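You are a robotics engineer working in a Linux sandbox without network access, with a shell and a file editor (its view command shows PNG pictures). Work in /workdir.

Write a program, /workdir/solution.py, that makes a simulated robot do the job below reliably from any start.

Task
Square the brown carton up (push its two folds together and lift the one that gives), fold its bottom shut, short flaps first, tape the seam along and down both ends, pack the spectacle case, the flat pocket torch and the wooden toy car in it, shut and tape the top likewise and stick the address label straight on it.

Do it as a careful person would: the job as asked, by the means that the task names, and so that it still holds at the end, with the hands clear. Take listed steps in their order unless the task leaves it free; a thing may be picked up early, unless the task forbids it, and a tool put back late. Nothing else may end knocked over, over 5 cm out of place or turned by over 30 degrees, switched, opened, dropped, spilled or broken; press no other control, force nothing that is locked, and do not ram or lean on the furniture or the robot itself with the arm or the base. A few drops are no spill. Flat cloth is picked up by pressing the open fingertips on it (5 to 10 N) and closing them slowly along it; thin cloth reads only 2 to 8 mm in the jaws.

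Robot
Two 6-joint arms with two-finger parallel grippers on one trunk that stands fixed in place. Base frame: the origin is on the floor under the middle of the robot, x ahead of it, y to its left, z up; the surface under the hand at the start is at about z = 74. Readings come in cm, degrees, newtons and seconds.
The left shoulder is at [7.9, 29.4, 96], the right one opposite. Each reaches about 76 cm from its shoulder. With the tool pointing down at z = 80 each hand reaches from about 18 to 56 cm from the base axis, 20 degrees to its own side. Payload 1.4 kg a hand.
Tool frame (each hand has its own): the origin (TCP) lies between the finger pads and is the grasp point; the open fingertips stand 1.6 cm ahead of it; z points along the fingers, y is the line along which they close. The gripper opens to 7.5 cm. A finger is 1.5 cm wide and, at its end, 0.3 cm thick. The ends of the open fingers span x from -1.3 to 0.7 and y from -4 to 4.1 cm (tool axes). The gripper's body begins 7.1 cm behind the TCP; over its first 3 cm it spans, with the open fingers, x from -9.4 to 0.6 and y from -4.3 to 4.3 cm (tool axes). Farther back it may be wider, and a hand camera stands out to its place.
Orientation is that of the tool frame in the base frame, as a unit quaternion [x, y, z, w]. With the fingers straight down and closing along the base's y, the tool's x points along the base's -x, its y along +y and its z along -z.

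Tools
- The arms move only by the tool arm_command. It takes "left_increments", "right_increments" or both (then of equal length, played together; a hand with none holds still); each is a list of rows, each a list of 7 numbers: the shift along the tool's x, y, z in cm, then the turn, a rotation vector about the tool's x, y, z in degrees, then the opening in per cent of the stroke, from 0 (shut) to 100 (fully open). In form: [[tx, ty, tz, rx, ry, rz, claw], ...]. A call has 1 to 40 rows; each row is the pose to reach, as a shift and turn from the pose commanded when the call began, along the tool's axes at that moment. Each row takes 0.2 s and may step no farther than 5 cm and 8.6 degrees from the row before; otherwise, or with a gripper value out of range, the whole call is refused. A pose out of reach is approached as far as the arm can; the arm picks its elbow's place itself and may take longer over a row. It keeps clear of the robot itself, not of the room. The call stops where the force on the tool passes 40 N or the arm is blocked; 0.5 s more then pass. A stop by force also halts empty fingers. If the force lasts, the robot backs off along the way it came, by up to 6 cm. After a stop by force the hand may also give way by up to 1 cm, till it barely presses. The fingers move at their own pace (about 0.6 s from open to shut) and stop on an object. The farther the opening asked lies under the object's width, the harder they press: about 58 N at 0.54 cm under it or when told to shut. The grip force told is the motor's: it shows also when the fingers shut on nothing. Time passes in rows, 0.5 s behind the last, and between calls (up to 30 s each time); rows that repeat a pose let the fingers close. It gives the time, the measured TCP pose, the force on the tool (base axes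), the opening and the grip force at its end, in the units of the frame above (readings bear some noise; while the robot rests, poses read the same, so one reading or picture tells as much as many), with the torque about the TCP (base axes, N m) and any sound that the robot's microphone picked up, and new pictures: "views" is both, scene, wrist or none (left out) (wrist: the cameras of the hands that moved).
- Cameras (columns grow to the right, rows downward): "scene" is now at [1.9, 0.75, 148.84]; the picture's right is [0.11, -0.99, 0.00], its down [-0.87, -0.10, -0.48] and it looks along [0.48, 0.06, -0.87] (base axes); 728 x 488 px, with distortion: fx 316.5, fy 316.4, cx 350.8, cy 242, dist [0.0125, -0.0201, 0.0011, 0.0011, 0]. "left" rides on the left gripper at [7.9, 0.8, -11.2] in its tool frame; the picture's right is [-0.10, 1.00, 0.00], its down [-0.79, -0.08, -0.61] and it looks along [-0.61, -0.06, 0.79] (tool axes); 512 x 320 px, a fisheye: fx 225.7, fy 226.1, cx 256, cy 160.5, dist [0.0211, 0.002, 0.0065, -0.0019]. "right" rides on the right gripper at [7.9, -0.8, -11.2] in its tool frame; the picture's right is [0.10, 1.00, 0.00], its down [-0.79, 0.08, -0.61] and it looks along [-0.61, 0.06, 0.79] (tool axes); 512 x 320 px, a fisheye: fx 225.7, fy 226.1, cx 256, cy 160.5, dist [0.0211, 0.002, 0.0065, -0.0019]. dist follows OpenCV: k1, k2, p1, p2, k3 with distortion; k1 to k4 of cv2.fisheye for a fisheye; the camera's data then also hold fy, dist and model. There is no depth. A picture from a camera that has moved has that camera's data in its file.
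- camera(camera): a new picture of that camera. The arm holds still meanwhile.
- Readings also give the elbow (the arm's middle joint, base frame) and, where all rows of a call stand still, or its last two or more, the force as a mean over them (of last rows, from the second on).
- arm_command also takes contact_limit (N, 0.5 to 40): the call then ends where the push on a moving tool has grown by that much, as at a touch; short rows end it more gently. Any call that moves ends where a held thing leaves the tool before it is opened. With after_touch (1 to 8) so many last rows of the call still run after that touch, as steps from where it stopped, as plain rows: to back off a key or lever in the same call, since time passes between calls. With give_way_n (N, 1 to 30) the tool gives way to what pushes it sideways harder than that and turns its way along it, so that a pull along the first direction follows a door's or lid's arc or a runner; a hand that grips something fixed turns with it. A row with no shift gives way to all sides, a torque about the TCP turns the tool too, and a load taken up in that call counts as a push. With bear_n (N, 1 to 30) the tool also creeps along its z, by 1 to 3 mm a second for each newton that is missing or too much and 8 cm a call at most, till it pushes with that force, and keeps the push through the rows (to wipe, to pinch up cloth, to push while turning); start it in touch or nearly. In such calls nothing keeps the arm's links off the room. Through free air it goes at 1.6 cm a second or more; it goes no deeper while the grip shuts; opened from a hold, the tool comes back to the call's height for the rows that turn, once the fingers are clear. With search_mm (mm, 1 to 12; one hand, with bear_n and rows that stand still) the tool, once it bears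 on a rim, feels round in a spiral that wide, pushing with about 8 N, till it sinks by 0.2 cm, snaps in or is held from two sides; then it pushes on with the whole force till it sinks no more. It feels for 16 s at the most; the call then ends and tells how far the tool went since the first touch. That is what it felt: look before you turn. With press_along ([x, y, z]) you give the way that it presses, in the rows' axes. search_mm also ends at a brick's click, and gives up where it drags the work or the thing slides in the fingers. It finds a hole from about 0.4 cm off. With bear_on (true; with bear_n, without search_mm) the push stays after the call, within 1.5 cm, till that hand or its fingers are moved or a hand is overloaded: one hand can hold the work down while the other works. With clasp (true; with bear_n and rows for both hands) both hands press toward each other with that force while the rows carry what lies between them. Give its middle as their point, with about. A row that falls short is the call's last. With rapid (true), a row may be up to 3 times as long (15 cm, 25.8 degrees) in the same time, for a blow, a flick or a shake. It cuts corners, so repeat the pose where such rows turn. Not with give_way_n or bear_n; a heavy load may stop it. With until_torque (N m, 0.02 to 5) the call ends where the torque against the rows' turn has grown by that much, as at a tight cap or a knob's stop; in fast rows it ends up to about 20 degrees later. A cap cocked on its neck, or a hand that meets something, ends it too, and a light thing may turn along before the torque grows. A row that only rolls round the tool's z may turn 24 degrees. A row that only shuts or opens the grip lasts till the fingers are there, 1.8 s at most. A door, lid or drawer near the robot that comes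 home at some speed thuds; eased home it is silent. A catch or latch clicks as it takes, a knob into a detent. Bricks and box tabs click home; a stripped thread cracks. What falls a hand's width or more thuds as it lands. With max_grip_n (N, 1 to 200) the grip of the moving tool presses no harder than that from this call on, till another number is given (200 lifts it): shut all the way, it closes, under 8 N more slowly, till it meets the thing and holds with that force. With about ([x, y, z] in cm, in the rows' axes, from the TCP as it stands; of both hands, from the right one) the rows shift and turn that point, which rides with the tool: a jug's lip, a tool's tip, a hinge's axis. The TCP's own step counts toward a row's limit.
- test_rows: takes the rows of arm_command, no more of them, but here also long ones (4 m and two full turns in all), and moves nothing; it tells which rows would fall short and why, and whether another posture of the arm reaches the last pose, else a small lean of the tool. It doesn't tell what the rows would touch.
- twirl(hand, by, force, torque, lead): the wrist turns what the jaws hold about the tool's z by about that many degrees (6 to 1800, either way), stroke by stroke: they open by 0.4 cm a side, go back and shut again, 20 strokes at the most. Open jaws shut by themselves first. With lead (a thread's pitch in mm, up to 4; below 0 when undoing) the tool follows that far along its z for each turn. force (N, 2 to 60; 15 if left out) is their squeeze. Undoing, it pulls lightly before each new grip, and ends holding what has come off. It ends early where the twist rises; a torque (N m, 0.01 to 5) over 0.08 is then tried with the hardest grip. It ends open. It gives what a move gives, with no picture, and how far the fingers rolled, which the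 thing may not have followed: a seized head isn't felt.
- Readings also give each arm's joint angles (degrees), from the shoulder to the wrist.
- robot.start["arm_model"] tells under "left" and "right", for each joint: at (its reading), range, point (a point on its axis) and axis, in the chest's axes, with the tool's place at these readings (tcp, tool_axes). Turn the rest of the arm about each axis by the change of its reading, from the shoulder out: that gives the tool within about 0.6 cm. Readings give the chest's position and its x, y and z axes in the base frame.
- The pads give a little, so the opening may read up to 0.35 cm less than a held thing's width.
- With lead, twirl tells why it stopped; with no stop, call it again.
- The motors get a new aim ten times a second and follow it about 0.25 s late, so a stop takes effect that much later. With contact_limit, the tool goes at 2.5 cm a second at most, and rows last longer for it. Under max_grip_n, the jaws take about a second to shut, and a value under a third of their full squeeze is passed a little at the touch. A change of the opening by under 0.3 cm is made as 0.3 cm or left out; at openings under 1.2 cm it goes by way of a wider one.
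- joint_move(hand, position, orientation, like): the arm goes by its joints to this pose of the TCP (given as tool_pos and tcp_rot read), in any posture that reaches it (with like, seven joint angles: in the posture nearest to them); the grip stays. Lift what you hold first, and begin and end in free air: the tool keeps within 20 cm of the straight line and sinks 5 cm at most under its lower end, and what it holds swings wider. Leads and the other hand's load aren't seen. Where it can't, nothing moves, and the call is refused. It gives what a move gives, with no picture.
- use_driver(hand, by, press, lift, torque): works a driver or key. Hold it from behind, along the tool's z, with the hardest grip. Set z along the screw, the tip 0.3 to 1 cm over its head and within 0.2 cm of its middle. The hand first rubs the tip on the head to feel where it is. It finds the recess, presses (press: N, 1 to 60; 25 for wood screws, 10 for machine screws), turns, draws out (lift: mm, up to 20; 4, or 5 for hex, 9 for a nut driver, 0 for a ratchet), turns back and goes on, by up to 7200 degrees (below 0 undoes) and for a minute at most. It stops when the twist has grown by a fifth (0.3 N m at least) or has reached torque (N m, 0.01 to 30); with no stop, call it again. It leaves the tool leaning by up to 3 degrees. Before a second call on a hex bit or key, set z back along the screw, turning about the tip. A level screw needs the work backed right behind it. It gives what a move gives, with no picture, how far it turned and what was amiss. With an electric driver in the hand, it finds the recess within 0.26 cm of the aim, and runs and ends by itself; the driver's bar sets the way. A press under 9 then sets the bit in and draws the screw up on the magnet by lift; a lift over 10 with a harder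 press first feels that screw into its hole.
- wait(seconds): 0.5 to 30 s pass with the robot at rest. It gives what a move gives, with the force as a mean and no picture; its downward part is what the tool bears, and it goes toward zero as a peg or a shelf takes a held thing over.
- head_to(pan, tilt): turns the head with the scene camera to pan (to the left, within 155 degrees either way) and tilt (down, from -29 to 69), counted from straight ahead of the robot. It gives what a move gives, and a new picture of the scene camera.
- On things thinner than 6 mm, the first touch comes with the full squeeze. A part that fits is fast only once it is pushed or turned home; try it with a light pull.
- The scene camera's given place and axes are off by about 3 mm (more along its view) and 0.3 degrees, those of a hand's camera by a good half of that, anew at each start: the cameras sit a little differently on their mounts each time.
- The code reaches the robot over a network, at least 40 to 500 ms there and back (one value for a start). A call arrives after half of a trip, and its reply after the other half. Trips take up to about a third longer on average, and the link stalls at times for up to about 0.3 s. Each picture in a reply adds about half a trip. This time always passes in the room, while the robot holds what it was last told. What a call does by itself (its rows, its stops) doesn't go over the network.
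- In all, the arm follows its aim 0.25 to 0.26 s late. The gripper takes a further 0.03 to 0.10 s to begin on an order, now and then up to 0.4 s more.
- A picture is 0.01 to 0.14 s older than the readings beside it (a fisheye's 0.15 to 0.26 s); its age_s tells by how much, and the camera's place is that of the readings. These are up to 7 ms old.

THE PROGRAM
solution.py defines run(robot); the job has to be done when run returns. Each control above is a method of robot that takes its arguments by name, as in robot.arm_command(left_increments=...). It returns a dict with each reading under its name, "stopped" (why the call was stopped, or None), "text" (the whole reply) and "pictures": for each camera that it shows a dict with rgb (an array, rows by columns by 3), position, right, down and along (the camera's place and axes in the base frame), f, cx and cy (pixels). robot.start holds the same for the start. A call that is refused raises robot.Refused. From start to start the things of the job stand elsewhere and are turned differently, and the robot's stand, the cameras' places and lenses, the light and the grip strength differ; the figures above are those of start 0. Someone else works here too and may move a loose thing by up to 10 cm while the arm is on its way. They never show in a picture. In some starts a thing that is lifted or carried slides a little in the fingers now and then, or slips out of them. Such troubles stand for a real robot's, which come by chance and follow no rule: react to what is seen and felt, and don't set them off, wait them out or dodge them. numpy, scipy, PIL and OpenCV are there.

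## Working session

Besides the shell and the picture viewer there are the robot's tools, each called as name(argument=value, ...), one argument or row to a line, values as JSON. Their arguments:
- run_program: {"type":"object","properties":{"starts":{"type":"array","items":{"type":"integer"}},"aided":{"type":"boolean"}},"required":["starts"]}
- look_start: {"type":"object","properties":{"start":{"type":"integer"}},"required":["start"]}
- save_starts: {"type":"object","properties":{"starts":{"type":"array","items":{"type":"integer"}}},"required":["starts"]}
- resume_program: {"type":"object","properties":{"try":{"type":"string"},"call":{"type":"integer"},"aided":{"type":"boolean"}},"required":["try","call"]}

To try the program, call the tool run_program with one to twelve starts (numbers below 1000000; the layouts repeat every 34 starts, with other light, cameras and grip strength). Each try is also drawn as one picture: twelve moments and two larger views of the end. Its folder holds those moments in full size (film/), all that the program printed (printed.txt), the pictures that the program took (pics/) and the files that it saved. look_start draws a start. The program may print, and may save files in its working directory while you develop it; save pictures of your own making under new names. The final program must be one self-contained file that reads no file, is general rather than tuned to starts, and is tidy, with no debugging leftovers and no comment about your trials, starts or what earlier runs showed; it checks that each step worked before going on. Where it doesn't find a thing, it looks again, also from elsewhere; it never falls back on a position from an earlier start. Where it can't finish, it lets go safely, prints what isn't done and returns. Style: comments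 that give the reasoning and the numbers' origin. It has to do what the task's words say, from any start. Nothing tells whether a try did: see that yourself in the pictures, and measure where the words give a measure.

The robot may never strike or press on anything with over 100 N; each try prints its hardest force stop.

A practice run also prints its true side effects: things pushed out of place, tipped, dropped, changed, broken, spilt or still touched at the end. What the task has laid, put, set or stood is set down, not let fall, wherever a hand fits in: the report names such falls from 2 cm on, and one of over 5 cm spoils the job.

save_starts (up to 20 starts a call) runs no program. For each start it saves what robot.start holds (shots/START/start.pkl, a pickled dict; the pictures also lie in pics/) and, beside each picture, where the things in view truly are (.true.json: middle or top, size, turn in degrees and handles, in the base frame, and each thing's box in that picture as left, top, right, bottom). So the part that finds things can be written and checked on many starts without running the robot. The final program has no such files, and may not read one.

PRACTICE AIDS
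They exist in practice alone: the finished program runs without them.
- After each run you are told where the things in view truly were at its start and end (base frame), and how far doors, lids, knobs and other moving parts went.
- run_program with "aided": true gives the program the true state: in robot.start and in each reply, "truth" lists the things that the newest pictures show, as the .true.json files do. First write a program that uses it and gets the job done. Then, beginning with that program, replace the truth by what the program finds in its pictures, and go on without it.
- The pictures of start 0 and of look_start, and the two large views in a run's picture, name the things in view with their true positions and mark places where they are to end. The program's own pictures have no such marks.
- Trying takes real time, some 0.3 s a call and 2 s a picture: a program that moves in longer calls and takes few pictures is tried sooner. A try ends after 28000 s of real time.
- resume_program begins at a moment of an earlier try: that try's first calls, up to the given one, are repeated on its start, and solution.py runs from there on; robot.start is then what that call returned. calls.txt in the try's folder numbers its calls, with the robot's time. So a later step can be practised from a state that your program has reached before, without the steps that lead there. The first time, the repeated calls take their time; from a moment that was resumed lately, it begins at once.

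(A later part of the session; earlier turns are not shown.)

```bash
cd /workdir; ls; ls src tools; wc -l src/*.py | tail -50; cat build; cat tools/dry.py
```

```text
__pycache__
build
last
pics
py
runs
shots
show
solution.py
src
start0
tools
view
src:
arms.py
base0.py
dbg.py
dev.py
e1.py
e10.py
e11.py
e12.py
e13.py
e14.py
e15.py
e16.py
e17.py
e18.py
e19.py
e2.py
e20.py
e21.py
e22.py
e23.py
e24.py
e25.py
e26.py
e3.py
e4.py
e5.py
e6.py
e7.py
e8.py
e9.py
geo.py
model.py
x.py

tools:
_a.py
both.py
common.py
dry.py
gunreach.py
lag.py
lay.py
mont.py
resume.py
scan.py
standreach.py
summ.py
turnreach.py
   219 src/arms.py
    38 src/base0.py
    72 src/dbg.py
   135 src/dev.py
    22 src/e1.py
    39 src/e10.py
    50 src/e11.py
    48 src/e12.py
    58 src/e13.py
    36 src/e14.py
    45 src/e15.py
    53 src/e16.py
    57 src/e17.py
    50 src/e18.py
    47 src/e19.py
    12 src/e2.py
    54 src/e20.py
    38 src/e21.py
    47 src/e22.py
    64 src/e23.py
    59 src/e24.py
    49 src/e25.py
    40 src/e26.py
    29 src/e3.py
    20 src/e4.py
    26 src/e5.py
    29 src/e6.py
    17 src/e7.py
    21 src/e8.py
    30 src/e9.py
   226 src/geo.py
   122 src/model.py
    34 src/x.py
  1886 total
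#!/bin/bash
# ./build e9 [RUN CALL] -> dev solution (with the commanded state of that moment)
cd /workdir; (cat src/geo.py src/model.py src/arms.py $(ls src/steps*.py 2>/dev/null) src/dbg.py src/$1.py; [ -n "$2" ] && python3 tools/resume.py $2 $3) > solution.py; python3 -m py_compile solution.py
# dry run of solution.py against a frozen state: ./py tools/dry.py RUN [log index]   (or shots number: s12)
import sys,pickle,glob,os,copy,numpy as np
from scipy.spatial.transform import Rotation as Rot
a=sys.argv[1]
if a[0]=='s': st=pickle.load(open(f'/workdir/shots/{a[1:]}/start.pkl','rb')); import json; truth=json.load(open(f'/workdir/shots/{a[1:]}/pics/000_scene.true.json'))
else:
    L=pickle.load(open(glob.glob(f'/workdir/runs/{a}*/log.pkl')[0],'rb')); L=L[:int(sys.argv[2])+1] if len(sys.argv)>2 else L
    st=[l for l in L if 'left_tool_pos' in l][-1]; T={}
    for l in L:
        for t in l.get('truth') or []: T[t['name']]=t
    truth=list(T.values())
class R:
    class Refused(Exception): pass
    def __init__(s): s.s={k:v for k,v in st.items() if k!='pictures'}; s.s['truth']=truth; s.s['text']=''; s.s['stopped']=None; s.start=copy.deepcopy(s.s)
    def arm_command(s,**k):
        for h in('left','right'):
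            rows=k.get(h+'_increments')
            if rows:
                Q=Rot.from_quat(s.s[h+'_tcp_rot']); r=rows[-1]
                s.s[h+'_tool_pos']=list(np.array(s.s[h+'_tool_pos'])+Q.apply(r[:3])); s.s[h+'_tcp_rot']=list((Q*Rot.from_rotvec(r[3:6],degrees=True)).as_quat()); s.s[h+'_grip_width']=r[6]*.075; n=len(rows)
        s.s['t']+=n*.2+.7; return copy.deepcopy(s.s)
    def __getattr__(s,n): return lambda **k:copy.deepcopy(s.s)
os.chdir('/tmp'); g={}; exec(open('/workdir/solution.py').read(),g); g['VERBOSE']=False; g['state']=lambda *a:0; g['finish']=lambda:0; g['DRY']=True; g['run'](R())
```

```bash
cd /workdir; cat src/geo.py src/model.py
```

```text
import itertools
from functools import partial

import numpy as np
import cv2
from scipy.spatial.transform import Rotation as Rot

X, Y, Z = np.eye(3)
HANDS = ("left", "right")


def vec(*v):
    return np.array(v, float)


def cos(deg):
    return np.cos(np.radians(deg))


def sin(deg):
    return np.sin(np.radians(deg))


def unit(v):
    v = np.asarray(v, float)
    return v / np.linalg.norm(v)


def rot(axis, deg):
    """Rotation matrix about an axis."""
    x, y, z = unit(axis)
    k = np.array([[0, -z, y], [z, 0, -x], [-y, x, 0]])
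    a = np.radians(deg)
    return np.eye(3) + np.sin(a) * k + (1 - np.cos(a)) * k @ k


def rotvec(R):
    return Rot.from_matrix(R).as_rotvec(degrees=True)


def from_rotvec(v):
    return Rot.from_rotvec(np.array(v, float), degrees=True).as_matrix()


def frame(z, y=None, x=None):
    """Axes (as columns) from the z axis and a hint for y or x."""
    z = unit(z)
    if y is not None:
        y = unit(y - z * np.dot(y, z))
        return np.column_stack([np.cross(y, z), y, z])
    x = unit(x - z * np.dot(x, z))
    return np.column_stack([x, np.cross(z, x), z])


def heading(deg):
    return vec(np.cos(np.radians(deg)), np.sin(np.radians(deg)), 0)


def bearing(v):
    return np.degrees(np.arctan2(v[1], v[0]))


def wrap(deg, period=360):
    return (deg + period / 2) % period - period / 2


def pose(p, R=np.eye(3)):
    T = np.eye(4)
    T[:3, :3], T[:3, 3] = R, p
    return T


def inv(T):
    return pose(-T[:3, :3].T @ T[:3, 3], T[:3, :3].T)


def apply(T, pts):
    return np.asarray(pts, float) @ T[:3, :3].T + T[:3, 3]


def shifted(T, d):
    return pose(T[:3, 3] + d, T[:3, :3])


def turned(T, axis, deg, about):
    """The pose T after a turn about an axis through a point."""
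    R = rot(axis, deg)
    return pose(about + R @ (T[:3, 3] - about), R @ T[:3, :3])


def gap(A, B):
    """Distance (cm) and angle (degrees) between two poses."""
    c = (np.trace(A[:3, :3].T @ B[:3, :3]) - 1) / 2
    return np.linalg.norm(A[:3, 3] - B[:3, 3]), np.degrees(np.arccos(np.clip(c, -1, 1)))


def blend(A, B, t):
    turn = from_rotvec(rotvec(A[:3, :3].T @ B[:3, :3]) * t)
    return pose(A[:3, 3] * (1 - t) + B[:3, 3] * t, A[:3, :3] @ turn)


DOWN = frame(-Z, y=Y)

# ---------------------------------------------------------------- kinematics
# Link lengths from arm_model. The angles here are the same for both arms: yaw, shoulder,
# elbow, wrist pitch, wrist yaw, roll; all zero is upper arm upright and tool straight ahead.
BASE = {"left": vec(6, 30, 96), "right": vec(6, -30, 96)}
UPPER, FORE, WRIST, TOOL = vec(0, 0, 26.4), vec(24.5, 0, 6), vec(7.4, 0, 0), vec(16.63, 0, -4.4)
TOOL_AXES = frame(X, y=Y)
Q_LO, Q_HI = vec(-148, -88, -88, -88, -88, -118), vec(148, 118, 85, 88, 88, 118)


def angles_of(hand, reading):
    a, side = reading, (1 if hand == "right" else -1)
    return vec(side * a[0], a[1], a[3] - 90, a[4], -side * (a[5] - 90), side * a[6])


def chain(hand, q):
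    """Tool pose and the places of shoulder, elbow, wrist pitch and wrist yaw joints."""
    R = rot(Z, q[0])
    pts = [BASE[hand] + R @ vec(2, 0, 0)]
    for a, link in zip(q[1:4], (UPPER, FORE, WRIST)):
        R = R @ rot(Y, a)
        pts.append(pts[-1] + R @ link)
    R = R @ rot(Z, q[4]) @ rot(X, q[5])
    return pose(pts[-1] + R @ TOOL, R @ TOOL_AXES), np.array(pts)


def solve(hand, T):
    """Joint angles (elbow up) for a tool pose, and the room in degrees to the nearest limit."""
    R = T[:3, :3] @ TOOL_AXES.T
    w = T[:3, 3] - R @ TOOL - BASE[hand]
    yaw = bearing(w)
    M = rot(Z, -yaw) @ R
    pitch = np.degrees(np.arctan2(-M[2, 0], M[0, 0]))
    swing = np.degrees(np.arcsin(np.clip(M[1, 0], -1, 1)))
    roll = np.degrees(np.arctan2(-M[1, 2], M[1, 1]))
    r = np.hypot(w[0], w[1]) - 2 - WRIST[0] * np.cos(np.radians(pitch))
    h = w[2] + WRIST[0] * np.sin(np.radians(pitch))
    a, b, d = UPPER[2], np.linalg.norm(FORE), np.hypot(r, h)
    bend = np.degrees(np.arccos(np.clip((d * d - a * a - b * b) / (2 * a * b), -1, 1)))
    lead = np.degrees(np.arccos(np.clip((d * d + a * a - b * b) / (2 * a * d), -1, 1)))
    shoulder = np.degrees(np.arctan2(r, h)) - lead
    elbow = bend - np.degrees(np.arctan2(FORE[0], FORE[2]))
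    q = vec(yaw, shoulder, elbow, wrap(pitch - shoulder - elbow), swing, roll)
    # A nearly straight elbow counts as a limit too: 1 cm of reach is worth 5 degrees.
    return q, min((q - Q_LO).min(), (Q_HI - q).min(), 5 * (a + b - 0.3 - d))


# ---------------------------------------------------------------- cameras
class View:
    """One picture with its camera model."""

    def __init__(self, pic):
        self.rgb = np.ascontiguousarray(pic["rgb"])
        self.T = pose(pic["position"], np.column_stack([pic["right"], pic["down"], pic["along"]]))
        u, _, vt = np.linalg.svd(self.T[:3, :3])
        self.T[:3, :3] = u @ vt
        self.K = np.array([[pic["f"], 0, pic["cx"]], [0, pic.get("fy", pic["f"]), pic["cy"]], [0, 0, 1.0]])
        self.dist = np.array(pic.get("dist", np.zeros(5)), float)
        self.fisheye = pic.get("model") == "fisheye"

    def project(self, pts):
        c = apply(inv(self.T), pts)
        x, y, z = c[..., 0], c[..., 1], c[..., 2]
        k = self.dist
        if self.fisheye:
            r = np.hypot(x, y) + 1e-9
            t = np.arctan2(r, z)
            s = t * (1 + k[0] * t**2 + k[1] * t**4 + k[2] * t**6 + k[3] * t**8) / r
            u, v = x * s, y * s
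        else:
            z = np.maximum(z, 1e-3)
            x, y = np.clip(x / z, -1.6, 1.6), np.clip(y / z, -1.6, 1.6)
            r2 = x * x + y * y
            s = 1 + k[0] * r2 + k[1] * r2**2 + k[4] * r2**3
            u = x * s + 2 * k[2] * x * y + k[3] * (r2 + 2 * x * x)
            v = y * s + k[2] * (r2 + 2 * y * y) + 2 * k[3] * x * y
        return np.stack([u * self.K[0, 0] + self.K[0, 2], v * self.K[1, 1] + self.K[1, 2]], -1)

    def rays(self, px):
        px = np.asarray(px, float).reshape(-1, 1, 2)
        if self.fisheye:
            n = (px[:, 0] - self.K[:2, 2]) / np.diag(self.K)[:2]
            s = np.linalg.norm(n, axis=1) + 1e-9
            t, k = s.copy(), self.dist
            for _ in range(6):
                t = s / (1 + k[0] * t**2 + k[1] * t**4 + k[2] * t**6 + k[3] * t**8)
            d = np.column_stack([n * (np.sin(t) / s)[:, None], np.cos(t)])
        else:
            n = cv2.undistortPoints(px, self.K, self.dist)[:, 0]
            d = np.column_stack([n, np.ones(len(n))])
            d /= np.linalg.norm(d, axis=1)[:, None]
        return d @ self.T[:3, :3].T

    def on_plane(self, px, point, normal=Z):
        d, o = self.rays(px), self.T[:3, 3]
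        return o + d * (np.dot(point - o, normal) / (d @ normal))[:, None]

    def warp(self, origin, du, dv, size, image=None):
        """Square-on picture of a plane: pixel (i, j) shows origin + i * du + j * dv."""
        i, j = np.meshgrid(np.arange(size[0]), np.arange(size[1]))
        px = self.project(origin + i[..., None] * du + j[..., None] * dv).astype(np.float32)
        return cv2.remap(self.rgb if image is None else image, px[..., 0], px[..., 1], cv2.INTER_LINEAR)


def jacobian(hand, q):
    """Rows: TCP shift (cm) and turn (rad) for a radian of each joint."""
    T, pts = chain(hand, q)
    R = rot(Z, q[0])
    side = R @ Y
    axes = [Z, side, side, side, R @ rot(Y, q[1] + q[2] + q[3]) @ Z, T[:3, 2]]
    points = [BASE[hand], *pts, pts[3]]
    return np.array([[*np.cross(a, T[:3, 3] - p), *a] for a, p in zip(axes, points)]).T


# Stiffness of the joints (N m / rad), fitted to the lag and the force read while pressing.
STIFFNESS = vec(300, 280, 200, 15, 14, 10.3)


def loaded(hand, T, *pushes):
    """The command under which the soft arm stands at T while it exerts each (force, point)."""
    q = solve(hand, T)[0]
    J = jacobian(hand, q)
    torque = sum(J[:3].T @ force + J[3:].T @ np.cross(at - T[:3, 3], force) for force, at in pushes) / 100
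    return chain(hand, q + np.degrees(torque / STIFFNESS))[0]


# ---------------------------------------------------------------- shapes
TABLE = 74.0
TIP = vec(-0.3, 0, 1.6)  # middle of the finger ends in the tool frame


class Block:
    """A box in the room: the pose of its middle and its half sizes."""

    def __init__(self, T, size):
        self.T, self.half = T, np.asarray(size, float) / 2

    def distance(self, pts):
        d = np.abs((pts - self.T[:3, 3]) @ self.T[:3, :3]) - self.half
        return np.linalg.norm(np.maximum(d, 0), axis=-1) + np.minimum(d.max(-1), 0)


def standing(xy, yaw, size):
    return Block(pose([xy[0], xy[1], TABLE + size[2] / 2], rot(Z, yaw)), size)


# The plate that carries the arms and the mast of the head, measured in the scene picture.
TRUNK = [Block(pose([3.5, 0, 87]), (22, 86, 5)), Block(pose([-3, 0, 120]), (8, 8, 62))]

# Balls (x, y, z, radius) that cover a finger, with y counted from its pad, and the rest of a hand.
FINGER = np.array([[0.3, 0.15, 1.35, 0.25], [-1, 0.15, 1.35, 0.25], [0.1, 0.5, -1.5, 0.5], [-3.1, 0.5, -1.5, 0.5],
                   [-0.3, 1.0, -4.8, 1.0], [-4.4, 1.0, -4.8, 1.0], [-8.4, 1.0, -5.2, 1.0]])
PALM = np.array([[x, y, -8.3, 1.4] for x in (-0.6, -4.4, -8.2) for y in (-3.1, 0, 3.1)]
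                + [[-4.4, 0, -12.5, 3.6], [-4.4, 0, -16.6, 4.0], [3, 0, -11.8, 1.0], [8.2, 0, -11.8, 2.4]])


def balls(hand, q, opening=0.0):
    """Balls that cover the hand and the arm, in the base frame."""
    T, joints = chain(hand, q)
    finger = FINGER + vec(0, opening / 2, 0, 0)
    local = np.vstack([finger, finger * vec(1, -1, 1, 1), PALM])
    shoulder, elbow, wrist = joints[:3]
    arm = [[*wrist, 4.5], [*elbow, 5.5]] + [[*(elbow + (wrist - elbow) * t), 4.5] for t in (0.25, 0.5, 0.75)]
    arm += [[*(shoulder + (elbow - shoulder) * t), 4.0] for t in (0.5, 0.75)]
    return np.vstack([np.column_stack([apply(T, local[:, :3]), local[:, 3]]), arm])


def room(b, blocks):
    """Least distance between balls and blocks."""
    return min([(k.distance(b[:, :3]) - b[:, 3]).min() for k in blocks], default=99.0)


def apart(a, b):
    """Least distance between two sets of balls."""
    return (np.linalg.norm(a[:, None, :3] - b[None, :, :3], axis=-1) - a[:, None, 3] - b[None, :, 3]).min()


def own_room(hand, b):
    """Distance of the hand and wrist from the trunk and from the arm's own shoulder and upper arm."""
    own = np.vstack([b[-2:], [[*BASE[hand], 6.0]]])
    return min(room(b[:-6], TRUNK), apart(b[:-6], own))


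# The carton's inner sizes, the length of its flaps and the card's thickness. The creases of the
# short flaps lie one card lower than those of the long ones, which are to lie on top.
LENGTH, WIDTH, HEIGHT, FLAP, CARD = 22.0, 16.0, 10.1, 8.0, 0.35


class Carton:
    """The carton: x runs along the seam and z toward the end that is worked on.

    Its sides are counted round z from +x on, so that 0 and 2 are the short ones. The flaps' angles
    are 0 when open and 90 when shut; None stands for an end that is taped or of no interest.
    """

    def __init__(self, T, shear=90, upper=(0, 0, 0, 0), lower=(0, 0, 0, 0)):
        self.T, self.shear, self.upper, self.lower = T, shear, upper, lower
        self.middle, self.seam, self.axis = T[:3, 3], T[:3, 0], T[:3, 2]
        self.across = rot(self.axis, shear) @ self.seam

    def but(self, **changes):
        return Carton(**{**dict(T=self.T, shear=self.shear, upper=self.upper, lower=self.lower), **changes})

    def side(self, k):
        """Middle of a wall's inner face, the way along it, the way out of it, and its length."""
        sign = 1 if k < 2 else -1
        if k % 2:
            p, along, length = self.across * WIDTH / 2, -self.seam, LENGTH
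        else:
            p, along, length = self.seam * LENGTH / 2, self.across, WIDTH
        return self.middle + sign * p, sign * along, sign * np.cross(along, self.axis), length

    def flap(self, k, angle, end=1):
        """Middle of a flap's crease, the way from there to its edge, and the way out of its outer face."""
        p, _, out, _ = self.side(k)
        up = end * self.axis
        crease = p + up * (HEIGHT / 2 - (0 if k % 2 else 0.4))
        return crease, up * cos(angle) - out * sin(angle), out * cos(angle) + up * sin(angle)

    def on_flap(self, k, angle, reach, along=0.0, above=0.0):
        """A point on or above the outer face of an upper flap."""
        crease, edge, face = self.flap(k, angle)
        return crease + reach * edge + along * self.side(k)[1] + (CARD + above) * face

    def blocks(self):
        found = []
        for k in range(4):
            p, along, out, length = self.side(k)
            found.append(Block(pose(p + out * CARD / 2, frame(out, x=along)), (length, HEIGHT, CARD)))
            for end, angles in ((1, self.upper), (-1, self.lower)):
                if angles is not None:
                    crease, edge, face = self.flap(k, angles[k], end)
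                    middle = crease + edge * FLAP / 2 + face * CARD / 2
                    found.append(Block(pose(middle, frame(face, x=along)), (length, FLAP, CARD)))
        return found

    def hull(self):
        """Solid blocks round the body and round the flaps of each end, for moves through free air."""
        found = [Block(self.T, (LENGTH + 2 * CARD + WIDTH * abs(cos(self.shear)), WIDTH + 2 * CARD, HEIGHT))]
        for end, angles in ((1, self.upper), (-1, self.lower)):
            if angles is not None:
                height = FLAP * max(0.05, max(cos(a) for a in angles))
                wider = 2 * FLAP * max(0, sin(-min(angles)))
                size = (2 * found[0].half[0] + wider, 2 * found[0].half[1] + wider, height)
                found.append(Block(self.T @ pose([0, 0, end * (HEIGHT + height) / 2]), size))
        return found
```

```bash
cd /workdir; cat src/arms.py src/dbg.py src/x.py; tail -30 src/e26.py
```

```text
# ---------------------------------------------------------------- moving
class Failed(Exception):
    """A step did not work and the job cannot go on."""


def other(hand):
    return HANDS[hand == "left"]


def tip_at(p, R):
    """The tool pose that has the finger ends at p."""
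    return pose(p - R @ TIP, R)


def steps(A, B, step, turn):
    d, a = gap(A, B)
    return max(1, int(np.ceil(max(d / step, a / turn) - 1e-6)))


class Arms:
    """Turns poses in the base frame into rows, and keeps track of what was commanded."""

    def __init__(self, robot):
        self.robot, self.now, self.views = robot, robot.start, {}
        self.note(robot.start)
        self.aim = {h: self.at(h) for h in HANDS}
        self.opening = {h: self.width(h) for h in HANDS}
        self.load = {h: np.zeros((0, 4)) for h in HANDS}  # balls round a held thing, in the tool frame
        self.blocks = {}
        self.random = np.random.default_rng(0)

    def note(self, reply):
        if "left_tool_pos" in reply:
            self.now = reply
        for name, pic in (reply.get("pictures") or {}).items():
            self.views[name] = View(pic)
        return reply

    def call(self, name, **args):
        return self.note(getattr(self.robot, name)(**args))

    def at(self, hand):
        return pose(self.now[hand + "_tool_pos"], Rot.from_quat(self.now[hand + "_tcp_rot"]).as_matrix())

    def tip(self, hand):
        return apply(self.at(hand), TIP)

    def width(self, hand):
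        return self.now[hand + "_grip_width"]

    def force(self, hand):
        return vec(*self.now[hand + "_ft_force"])

    def play(self, paths, **options):
        """One row for each pose. Tells whether the arms got through without a stop."""
        count = max(map(len, paths.values()))
        paths = {h: p + p[-1:] * (count - len(p)) for h, p in paths.items()}
        views = options.pop("views", None)
        for i in range(0, count, 40):
            for h, path in paths.items():
                moves = [inv(self.aim[h]) @ T for T in path[i:i + 40]]
                claw = float(np.clip(self.opening[h] / 0.075, 0, 100))
                options[h + "_increments"] = [[*M[:3, 3].tolist(), *rotvec(M[:3, :3]).tolist(), claw] for M in moves]
            if views and i + 40 >= count:
                options["views"] = views
            reply = self.call("arm_command", **options)
            for h, path in paths.items():
                short = reply["stopped"] or h + " hand out of reach" in reply["text"]
                self.aim[h] = self.at(h) if short else path[i:i + 40][-1]
            if reply["stopped"]:
                return False
        return True

    def glide(self, left=(), right=(), step=2.5, turn=7, hold=0, **options):
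        """Straight moves through the given poses, both hands in step."""
        ways = {h: list(w) for h, w in zip(HANDS, (left, right)) if len(w)}
        paths, last = {h: [] for h in ways}, dict(self.aim)
        for i in range(max(map(len, ways.values()))):
            goals = {h: w[min(i, len(w) - 1)] for h, w in ways.items()}
            n = max(steps(last[h], T, step, turn) for h, T in goals.items())
            for h, T in goals.items():
                paths[h] += [blend(last[h], T, (k + 1) / n) for k in range(n)]
            last = goals
        return self.play({h: p + p[-1:] * hold for h, p in paths.items()}, **options)

    def move(self, hand, *way, **options):
        return self.glide(**{hand: way}, **options)

    def jaws(self, hand, opening, **options):
        self.opening[hand] = opening
        return self.play({hand: [self.aim[hand]] * 3}, **options)

    def shape(self, hand, q, opening=None):
        """Balls round an arm and what it holds."""
        b = balls(hand, q, self.opening[hand] if opening is None else opening)
        load = self.load[hand]
        if len(load):
            b = np.vstack([np.column_stack([apply(chain(hand, q)[0], load[:, :3]), load[:, 3]]), b])
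        return b

    def clearance(self, hand, q, mate=None, skip=()):
        b = self.shape(hand, q)
        blocks = [k for name, ks in self.blocks.items() if name not in skip for k in ks]
        free = min(room(b, blocks), (b[:, 2] - b[:, 3]).min() - TABLE, own_room(hand, b))
        return free if mate is None else min(free, apart(b, mate))

    def route(self, hand, goal):
        """Joint angles along a free way to a pose: straight if possible, else by two random trees."""
        mate = self.shape(other(hand), solve(other(hand), self.at(other(hand)))[0])
        ends = [np.clip(solve(hand, T)[0], Q_LO + 0.5, Q_HI - 0.5) for T in (self.aim[hand], goal)]
        tight = [self.clearance(hand, q, mate) for q in ends]
        places = [chain(hand, q)[0][:3, 3] for q in ends]

        def free(q):
            # 3 cm of room are kept, less close to an end that has less itself.
            p = chain(hand, q)[0][:3, 3]
            need = min([3.0] + [c - 0.3 + 0.15 * np.linalg.norm(p - e) for c, e in zip(tight, places)])
            return self.clearance(hand, q, mate) > need

        def joined(a, b):
            n = int(np.abs((b - a) * vec(1, 1, 0.8, 0.5, 0.5, 0.4)).max() / 2) + 1
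            return all(free(a + (b - a) * k / n) for k in sorted(range(1, n + 1), key=lambda k: -(k & -k)))

        if joined(*ends):
            return ends
        trees = [[(q, None)] for q in ends]
        lo = np.maximum(np.minimum(*ends) - 50, vec(-100, -60, -70, -80, -75, -112))
        hi = np.minimum(np.maximum(*ends) + 50, vec(100, 80, 80, 84, 75, 112))
        for k in range(3000):
            mine, theirs = trees[k % 2], trees[1 - k % 2]
            target = self.random.uniform(lo, hi)
            near = min(mine, key=lambda node: np.linalg.norm(node[0] - target))
            q = near[0] + (target - near[0]) * min(1, 35 / np.linalg.norm(target - near[0]))
            if not joined(near[0], q):
                continue
            mine.append((q, near))
            meet = min(theirs, key=lambda node: np.linalg.norm(node[0] - q))
            if joined(q, meet[0]):
                halves = [[], []]
                for half, node in zip(halves, (mine[-1], meet) if k % 2 == 0 else (meet, mine[-1])):
                    while node:
                        half.append(node[0])
                        node = node[1]
                way = halves[0][::-1] + halves[1]
                for _ in range(40):
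                    i, j = sorted(self.random.choice(len(way) - 1, 2))
                    a, b = (way[n] + (way[n + 1] - way[n]) * self.random.uniform() for n in (i, j))
                    if i < j and joined(a, b):
                        way[i + 1:j + 1] = [a, b]
                return way
        raise Failed("found no free way for the %s arm" % hand)

    def travel(self, hand, goal, step=4.0, turn=8.0, **options):
        """A move through free air, round whatever is known to stand there."""
        way = self.route(hand, goal)
        fine = [chain(hand, a + (b - a) * t)[0] for a, b in zip(way, way[1:])
                for t in np.linspace(0, 1, int(np.abs(b - a).max() * 1.5) + 2)[1:]][:-1] + [goal]
        path, last = [], self.aim[hand]
        for T, after in zip(fine, fine[1:] + [None]):
            if after is None or steps(last, after, step, turn) > 1:
                n = steps(last, T, step, turn)
                path += [blend(last, T, (k + 1) / n) for k in range(n)]
                last = T
        if not self.play({hand: path}, **options):
            raise Failed("the %s arm ran into something" % hand)

    def rate(self, hand, way, opening=None, skip=(), work=None, mates=None, floor=-99.0):
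        """The least room along a way, in cm; 5 degrees to a joint's limit count as 1 cm.

        For each pose, work lists the blocks that the finger ends work on and mates the other arm's balls.
        """
        blocks = [k for name, ks in self.blocks.items() if name not in skip for k in ks]
        worst, solved = 99.0, []
        for T in way:
            q, margin = solve(hand, T)
            worst = min(worst, margin / 5)
            if worst <= floor:
                return worst
            solved.append(q)
        for i, q in enumerate(solved):
            b = self.shape(hand, q, opening)
            # The finger ends are meant to touch; what lies behind them may come close, if it must.
            rest = np.delete(b, len(self.load[hand]) + np.array([0, 1, 2, 7, 8, 9]), 0)
            near = min(room(rest, work[i] if work else ()), (rest[:, 2] - rest[:, 3]).min() - TABLE)
            worst = min(worst, room(b, blocks), own_room(hand, b), 2.5 * near)
            if mates:
                worst = min(worst, apart(b, mates[i]))
            if worst <= floor:
                break
        return worst

    def choose(self, hand, make, choices, cost=None, enough=3.0, **rating):
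        """Of the ways that make() gives for the choices, the one with the most room: (room, choice, way)."""
        best = (-99.0, None, None)
        priced = [(cost(*choice) if cost else 0, choice) for choice in itertools.product(*choices)]
        for price, choice in sorted(priced, key=lambda entry: entry[0]):
            if enough - price > best[0]:
                way = make(*choice)
                score = min(enough, self.rate(hand, way, floor=best[0] + price, **rating)) - price
                if score > best[0]:
                    best = (score, choice, way)
        return best

    def choose_both(self, make, choices, **options):
        """Ways that the two hands can go at the same time: (room, choices, ways), the last two by hand."""
        alone = {h: self.choose(h, partial(make, h), choices, **options) for h in HANDS}
        best = (-99.0, None, None)
        for first in HANDS:
            score, choice, way = alone[first]
            second = other(first)
            mates = [self.shape(first, solve(first, T)[0], options.get("opening")) for T in way]
            mate = self.choose(second, partial(make, second), choices, mates=mates, **options)
            if min(score, mate[0]) > best[0]:
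                best = (min(score, mate[0]), {first: choice, second: mate[1]}, {first: way, second: mate[2]})
            if best[0] >= min(entry[0] for entry in alone.values()):
                break
        return best

import pickle, json, time, os, sys, itertools, traceback
np.set_printoptions(precision=2, suppress=True, linewidth=170)
VERBOSE=False
TRUTH={}; LOG=[]
_note=Arms.note
def note(s,r):
    if r.get('truth') and (r.get('pictures') or {}).get('scene') is not None:
        for k in [k for k,v in TRUTH.items() if 'now' in v]: del TRUTH[k]
    for t in r.get('truth') or []: TRUTH[t['name'].replace('brown carton ','')]=t
    LOG.append({k:v for k,v in r.items() if k!='pictures'})
    return _note(s,r)
Arms.note=note
_play=Arms.play
def play(s,paths,**k):
    for h,p in paths.items():
        m=min(solve(h,T)[1] for T in p)
        if m<0.5: print('  !! margin',h,round(m,1),solve(h,min(p,key=lambda T:solve(h,T)[1]))[0].round())
    ok=_play(s,paths,**k); r=s.now
    LOG[-1].update(aims=dict(s.aim),opening=dict(s.opening),keep=pickle.dumps(KEEP))
    notes=[l for l in r['text'].split('\n') if l and not any(l.startswith(w) for w in('t:','left_','right_','chest','head pan','left joints allow','right joints allow','stops so far'))]
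    for h,p in paths.items():
        M=s.at(h); LOG[-1][h+'_cmd']=p[-1]
        if VERBOSE or not ok or notes: print(f"#{len(LOG)-1} t{r['t']:.0f} {h[0]}",M[:3,3].round(1),'e',(M[:3,3]-p[-1][:3,3]).round(1),round(gap(M,p[-1])[1]),'F',s.force(h).round(),'w',s.width(h),(r['stopped'] or '')[:90],' | '.join(notes)[:140])
    return ok
Arms.play=play
_route=Arms.route
def route(s,hand,goal):
    c=[s.clearance(hand,solve(hand,T)[0]) for T in(s.aim[hand],goal)]
    if min(c)<.3: print('  !! tight travel',hand,np.round(c,1))
    return _route(s,hand,goal)
Arms.route=route
RESUME=None; KEEP={}
_init=Arms.__init__
def init(s,robot):
    R=None
    if RESUME:
        import base64,zlib
        R=pickle.loads(zlib.decompress(base64.b64decode(RESUME))); TRUTH.update(R['truth'])
        if R['keep']: KEEP.update(pickle.loads(R['keep']))
    _init(s,robot)
    if R: s.aim.update(R['aim']); s.opening.update(R['opening'] or {})
    LOG[-1].update(aims=dict(s.aim),opening=dict(s.opening),known=dict(TRUTH),keep=pickle.dumps(KEEP))
Arms.__init__=init
def state(tag=''):
    t=TRUTH; c=t.get('brown carton',{})
    g=lambda k:round(t[k]['now']) if k in t else '-'
    print('   TRUTH',tag,c.get('centre'),c.get('yaw'),c.get('tilt'),'walls',*[g(k+' wall') for k in('left','back','right')],'bot',*[g(k+' bottom flap') for k in('left','right','front','back')],'top',*[g(k+' top flap') for k in('left','right','front','back')])
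def finish():
    pickle.dump(LOG,open('log.pkl','wb')); print(' '*2600)
def true_box():
    """Pose of the carton's middle: x along the seam (to its right wall), z toward its top flaps, from the parts in view."""
    t=TRUTH; S={'left':(-11.17,0),'right':(11.17,0),'back':(0,8.17),'front':(0,-8.17)}
    A=[];B=[]
    for k,(x,y) in S.items():
        if k+' wall' in t: A.append([x,-y,0]); B.append(t[k+' wall']['centre'])
        for e,z in(('top',1),('bottom',-1)):
            n=f'{k} {e} flap'
            if n in t: A.append([x*11/11.17,-y*8/8.17,z*(5.05-(.4 if x else 0))]); B.append(t[n]['pivot'])
    A.append([0,8.17,0]); B.append(t['brown carton']['centre'])
    A=np.array(A,float);B=np.array(B,float)
    R=Rot.align_vectors(B-B.mean(0),A-A.mean(0))[0].as_matrix()
    T=pose(B.mean(0)-R@A.mean(0),R); e=np.abs(apply(T,A)-B).max()
    if e>.5: print('   true_box misfit',round(e,1),len(A))
    return T
def true_things(A):
    for k in('spectacle case','flat pocket torch','wooden toy car','label feeder','blue tape gun','carton leaflet'):
        if k in TRUTH: t=TRUTH[k]; A.blocks[k]=[Block(pose(t['centre'],rot(Z,t['yaw'])),t['size'])]
def run(robot):
    try: main(robot)
    except Exception: traceback.print_exc(file=sys.stdout)
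    finish()
DRY=False
def need(r,tag,least=0):
    print('  plan',tag,round(float(r[0]),1),r[1])
    if r[0]<least and not DRY: raise Failed(tag)
    return r
def pointing(p,pitch,az,roll):
    """finger ends at p, tool pointing at bearing az and down by pitch; roll 0: camera below, jaws level"""
    z=heading(az)*cos(pitch)-Z*sin(pitch)
    return tip_at(p,frame(z,y=heading(az+90))@rot(Z,roll))
def both(A,W,**k): return A.glide(left=W['left'],right=W['right'],**k)
def see(A,tag=''):
    A.call('camera',camera='scene'); state(tag)
def true_carton():
    """standing carton; side 0 = right wall, z up"""
    t=TRUTH; C=t['brown carton']; x=heading(C['yaw']); f=vec(*C['centre'])
    al=[t[k]['now'] for k in('left wall','right wall') if k in t][0]
    down=any(v['pivot'][2]>f[2] for k,v in t.items() if 'bottom flap' in k) or any(v['pivot'][2]<f[2] for k,v in t.items() if 'top flap' in k)
    sh=al if down else 180-al; s=1 if down else -1
    c=f+s*(.17*np.cross(Z,x)+8*rot(Z,sh)@x)
    e='bottom' if down else 'top'
    names=('right','back','left','front') if down else ('right','front','left','back')
    up=tuple(t.get(f'{k} {e} flap',{}).get('now',0) for k in names)
    return Carton(pose(c,frame(Z,x=x)),sh,up,(0,0,0,0) if down else None)
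def put(A,K): A.blocks['box']=K.hull()
GUN=np.array([[-5,2,w,2] for w in(-1,1)]+[[-10.45+2.6*cos(a),5.75+2.6*sin(a),0,2.8] for a in range(0,360,60)]+[[u,3.2,0,1.8] for u in(-18,-21,-24,-28)])
GUN_MID=vec(-13,4.5,0)
def gun_pose(p,t,lean):
    u=-Z*cos(lean)+t*sin(lean); v=-Z*sin(lean)-t*cos(lean)
    return pose(p,np.column_stack([u,v,np.cross(u,v)]))
def gun_true():
    g=TRUTH['blue tape gun']; u=heading(g['yaw']); v=np.cross(Z,u)
    return pose(vec(*g['centre'])+14.15*u-5*v,np.column_stack([u,v,Z]))
def gun_grip(beta,u,flip): return pose([u,3.2,-.3],frame(vec(sin(beta),0,-cos(beta)),y=flip*Y))
def gun_blocks(G): return [Block(G@pose([-8,5,0]),(18,12.5,5.8)),Block(G@pose([-23,3.2,0]),(13,2.4,3.4))]
def see(A,tag=''):
    A.call('camera',camera='scene'); state(tag)
def true_carton():
    """standing carton; side 0 = right wall, z up"""
    t=TRUTH; C=t['brown carton']; x=heading(C['yaw']); f=vec(*C['centre'])
    al=[t[k]['now'] for k in('left wall','right wall') if k in t][0]
    down=any(v['pivot'][2]>f[2] for k,v in t.items() if 'bottom flap' in k) or any(v['pivot'][2]<f[2] for k,v in t.items() if 'top flap' in k)
    sh=al if down else 180-al; s=1 if down else -1
    c=f+s*(.17*np.cross(Z,x)+8*rot(Z,sh)@x)
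    e='bottom' if down else 'top'
    names=('right','back','left','front') if down else ('right','front','left','back')
    up=tuple(t.get(f'{k} {e} flap',{}).get('now',0) for k in names)
    return Carton(pose(c,frame(Z,x=x)),sh,up,(0,0,0,0) if down else None)
def put(A,K): A.blocks['box']=K.hull()
GUN=np.array([[-5,2,w,2] for w in(-1,1)]+[[-10.45+2.6*cos(a),5.75+2.6*sin(a),0,2.8] for a in range(0,360,60)]+[[u,3.2,0,1.8] for u in(-18,-21,-24,-28)])
GUN_MID=vec(-13,4.5,0)
def gun_pose(p,t,lean):
    u=-Z*cos(lean)+t*sin(lean); v=-Z*sin(lean)-t*cos(lean)
    return pose(p,np.column_stack([u,v,np.cross(u,v)]))
def gun_true():
    g=TRUTH['blue tape gun']; u=heading(g['yaw']); v=np.cross(Z,u)
    return pose(vec(*g['centre'])+14.15*u-5*v,np.column_stack([u,v,Z]))
def gun_grip(beta,u,flip): return pose([u,3.2,-.3],frame(vec(sin(beta),0,-cos(beta)),y=flip*Y))
def gun_blocks(G): return [Block(G@pose([-8,5,0]),(18,12.5,5.8)),Block(G@pose([-23,3.2,0]),(13,2.4,3.4))]
PARK={h:chain(h,vec(s*82,-5,5,80,0,0))[0] for h,s in zip(HANDS,(1,-1))}
def main(robot):
    A=Arms(robot); A.opening={'left':7.5,'right':7.5}
    for h in HANDS: A.travel(h,PARK[h])
    A.call('head_to',pan=-12,tilt=58)
    A.call('head_to',pan=150,tilt=-20)
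```

```bash
cd /workdir; sed -i "s#truth=json.load(open(f'/workdir/shots/{a\[1:\]}/pics/000_scene.true.json'))#truth=json.load(open(f'/workdir/shots/{a[1:]}/pics/000_scene.true.json'))['things']#" tools/dry.py; ./build e26; for s in 0 5 17; do ./py tools/dry.py s$s | head -c 600; done; cat tools/lay.py tools/common.py; cat show last py
```

```text
from common import *
def things(n):
    out={}
    for f in glob.glob(f'/workdir/shots/{n}/pics/*.true.json'):
        d=json.load(open(f))
        for t in d[[k for k in d if isinstance(d[k],list)][0]]: out[t['name']]=t
    return out
if __name__=='__main__':
    S=2.0; W,Hh=260,170; im=np.full((Hh*6,W*6,3),255,np.uint8)
    for n in range(34):
        o=vec((n%6)*W,(n//6)*Hh)
        P=lambda p:tuple((o+vec((55-p[1])*S,(92-p[0])*S)).astype(int).tolist())
        def rect(c,yaw,a,b,col):
            u=heading(yaw);v=heading(yaw+90);c=vec(*c)
            cv2.polylines(im,[np.array([P(c+i*a/2*u+j*b/2*v) for i,j in((1,1),(1,-1),(-1,-1),(-1,1))])],True,col,1)
        for k,t in things(n).items():
            if k=='brown carton': rect(vec(*t['centre'])+8*heading(t['yaw']),t['yaw'],38,26,(0,100,200))
            elif 'brown' not in k and 'size' in t: rect(t['centre'],t['yaw'],*t['size'][:2],(200,0,0) if 'gun' in k else (0,0,0))
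        cv2.circle(im,P([46,-16]),2,(0,0,255),-1)
        for h in HANDS: cv2.circle(im,P(BASE[h]+10*X),3,(120,120,120),-1)
        cv2.putText(im,str(n),P([86,52]),0,.45,(0,0,0),1); cv2.rectangle(im,tuple(o.astype(int).tolist()),tuple((o+vec(W,Hh)).astype(int).tolist()),(200,200,200))
    cv2.imwrite('/workdir/view/lay.png',im)
import sys,json,glob,pickle
sys.path.insert(0,'/workdir/tools')
exec(open('/workdir/src/geo.py').read())
exec(open('/workdir/src/model.py').read())
from mont import mont
np.set_printoptions(precision=2,suppress=True,linewidth=170)
def load(f):
    d=json.load(open(f[:-4]+'.json')); d['rgb']=cv2.imread(f)[...,::-1]; return View(d)
def grid(im,o,ppc,every=2):
    im=im.copy()
    for k in range(-60,60,every):
        x=int(round((k-o[0])*ppc)); y=int(round((o[1]-k)*ppc))
        if 0<=x<im.shape[1]: cv2.line(im,(x,0),(x,8),(255,255,0),1); cv2.putText(im,str(k),(x-6,20),0,.35,(255,255,0),1)
        if 0<=y<im.shape[0]: cv2.line(im,(0,y),(8,y),(255,255,0),1); cv2.putText(im,str(k),(10,y+4),0,.35,(255,255,0),1)
    for i in range(-60,60,every):
        for j in range(-60,60,every):
            cv2.circle(im,(int(round((i-o[0])*ppc)),int(round((o[1]-j)*ppc))),1,(255,255,0),-1)
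    return im
def cs(a): return np.cos(np.radians(a))
def sn(a): return np.sin(np.radians(a))
def tip(p,R): return pose(p-R@TIP,R)
exec(open('/workdir/src/arms.py').read())
import itertools
class Fake(Arms):
    def __init__(s):
        s.opening={h:0 for h in HANDS}; s.load={h:np.zeros((0,4)) for h in HANDS}; s.blocks={}; s.random=np.random.default_rng(0)
#!/bin/bash
d=$(./last); grep -v '^ *$' $d/printed.txt | cut -c1-${1:-150} | tail -${2:-60}
#!/bin/bash
ls -d /workdir/runs/*/ | sort -V | tail -${1:-1} | head -1 | sed 's:/$::'
#!/bin/bash
cd /workdir; PYTHONPATH=/workdir/tools:$PYTHONPATH exec python3 "$@"
```

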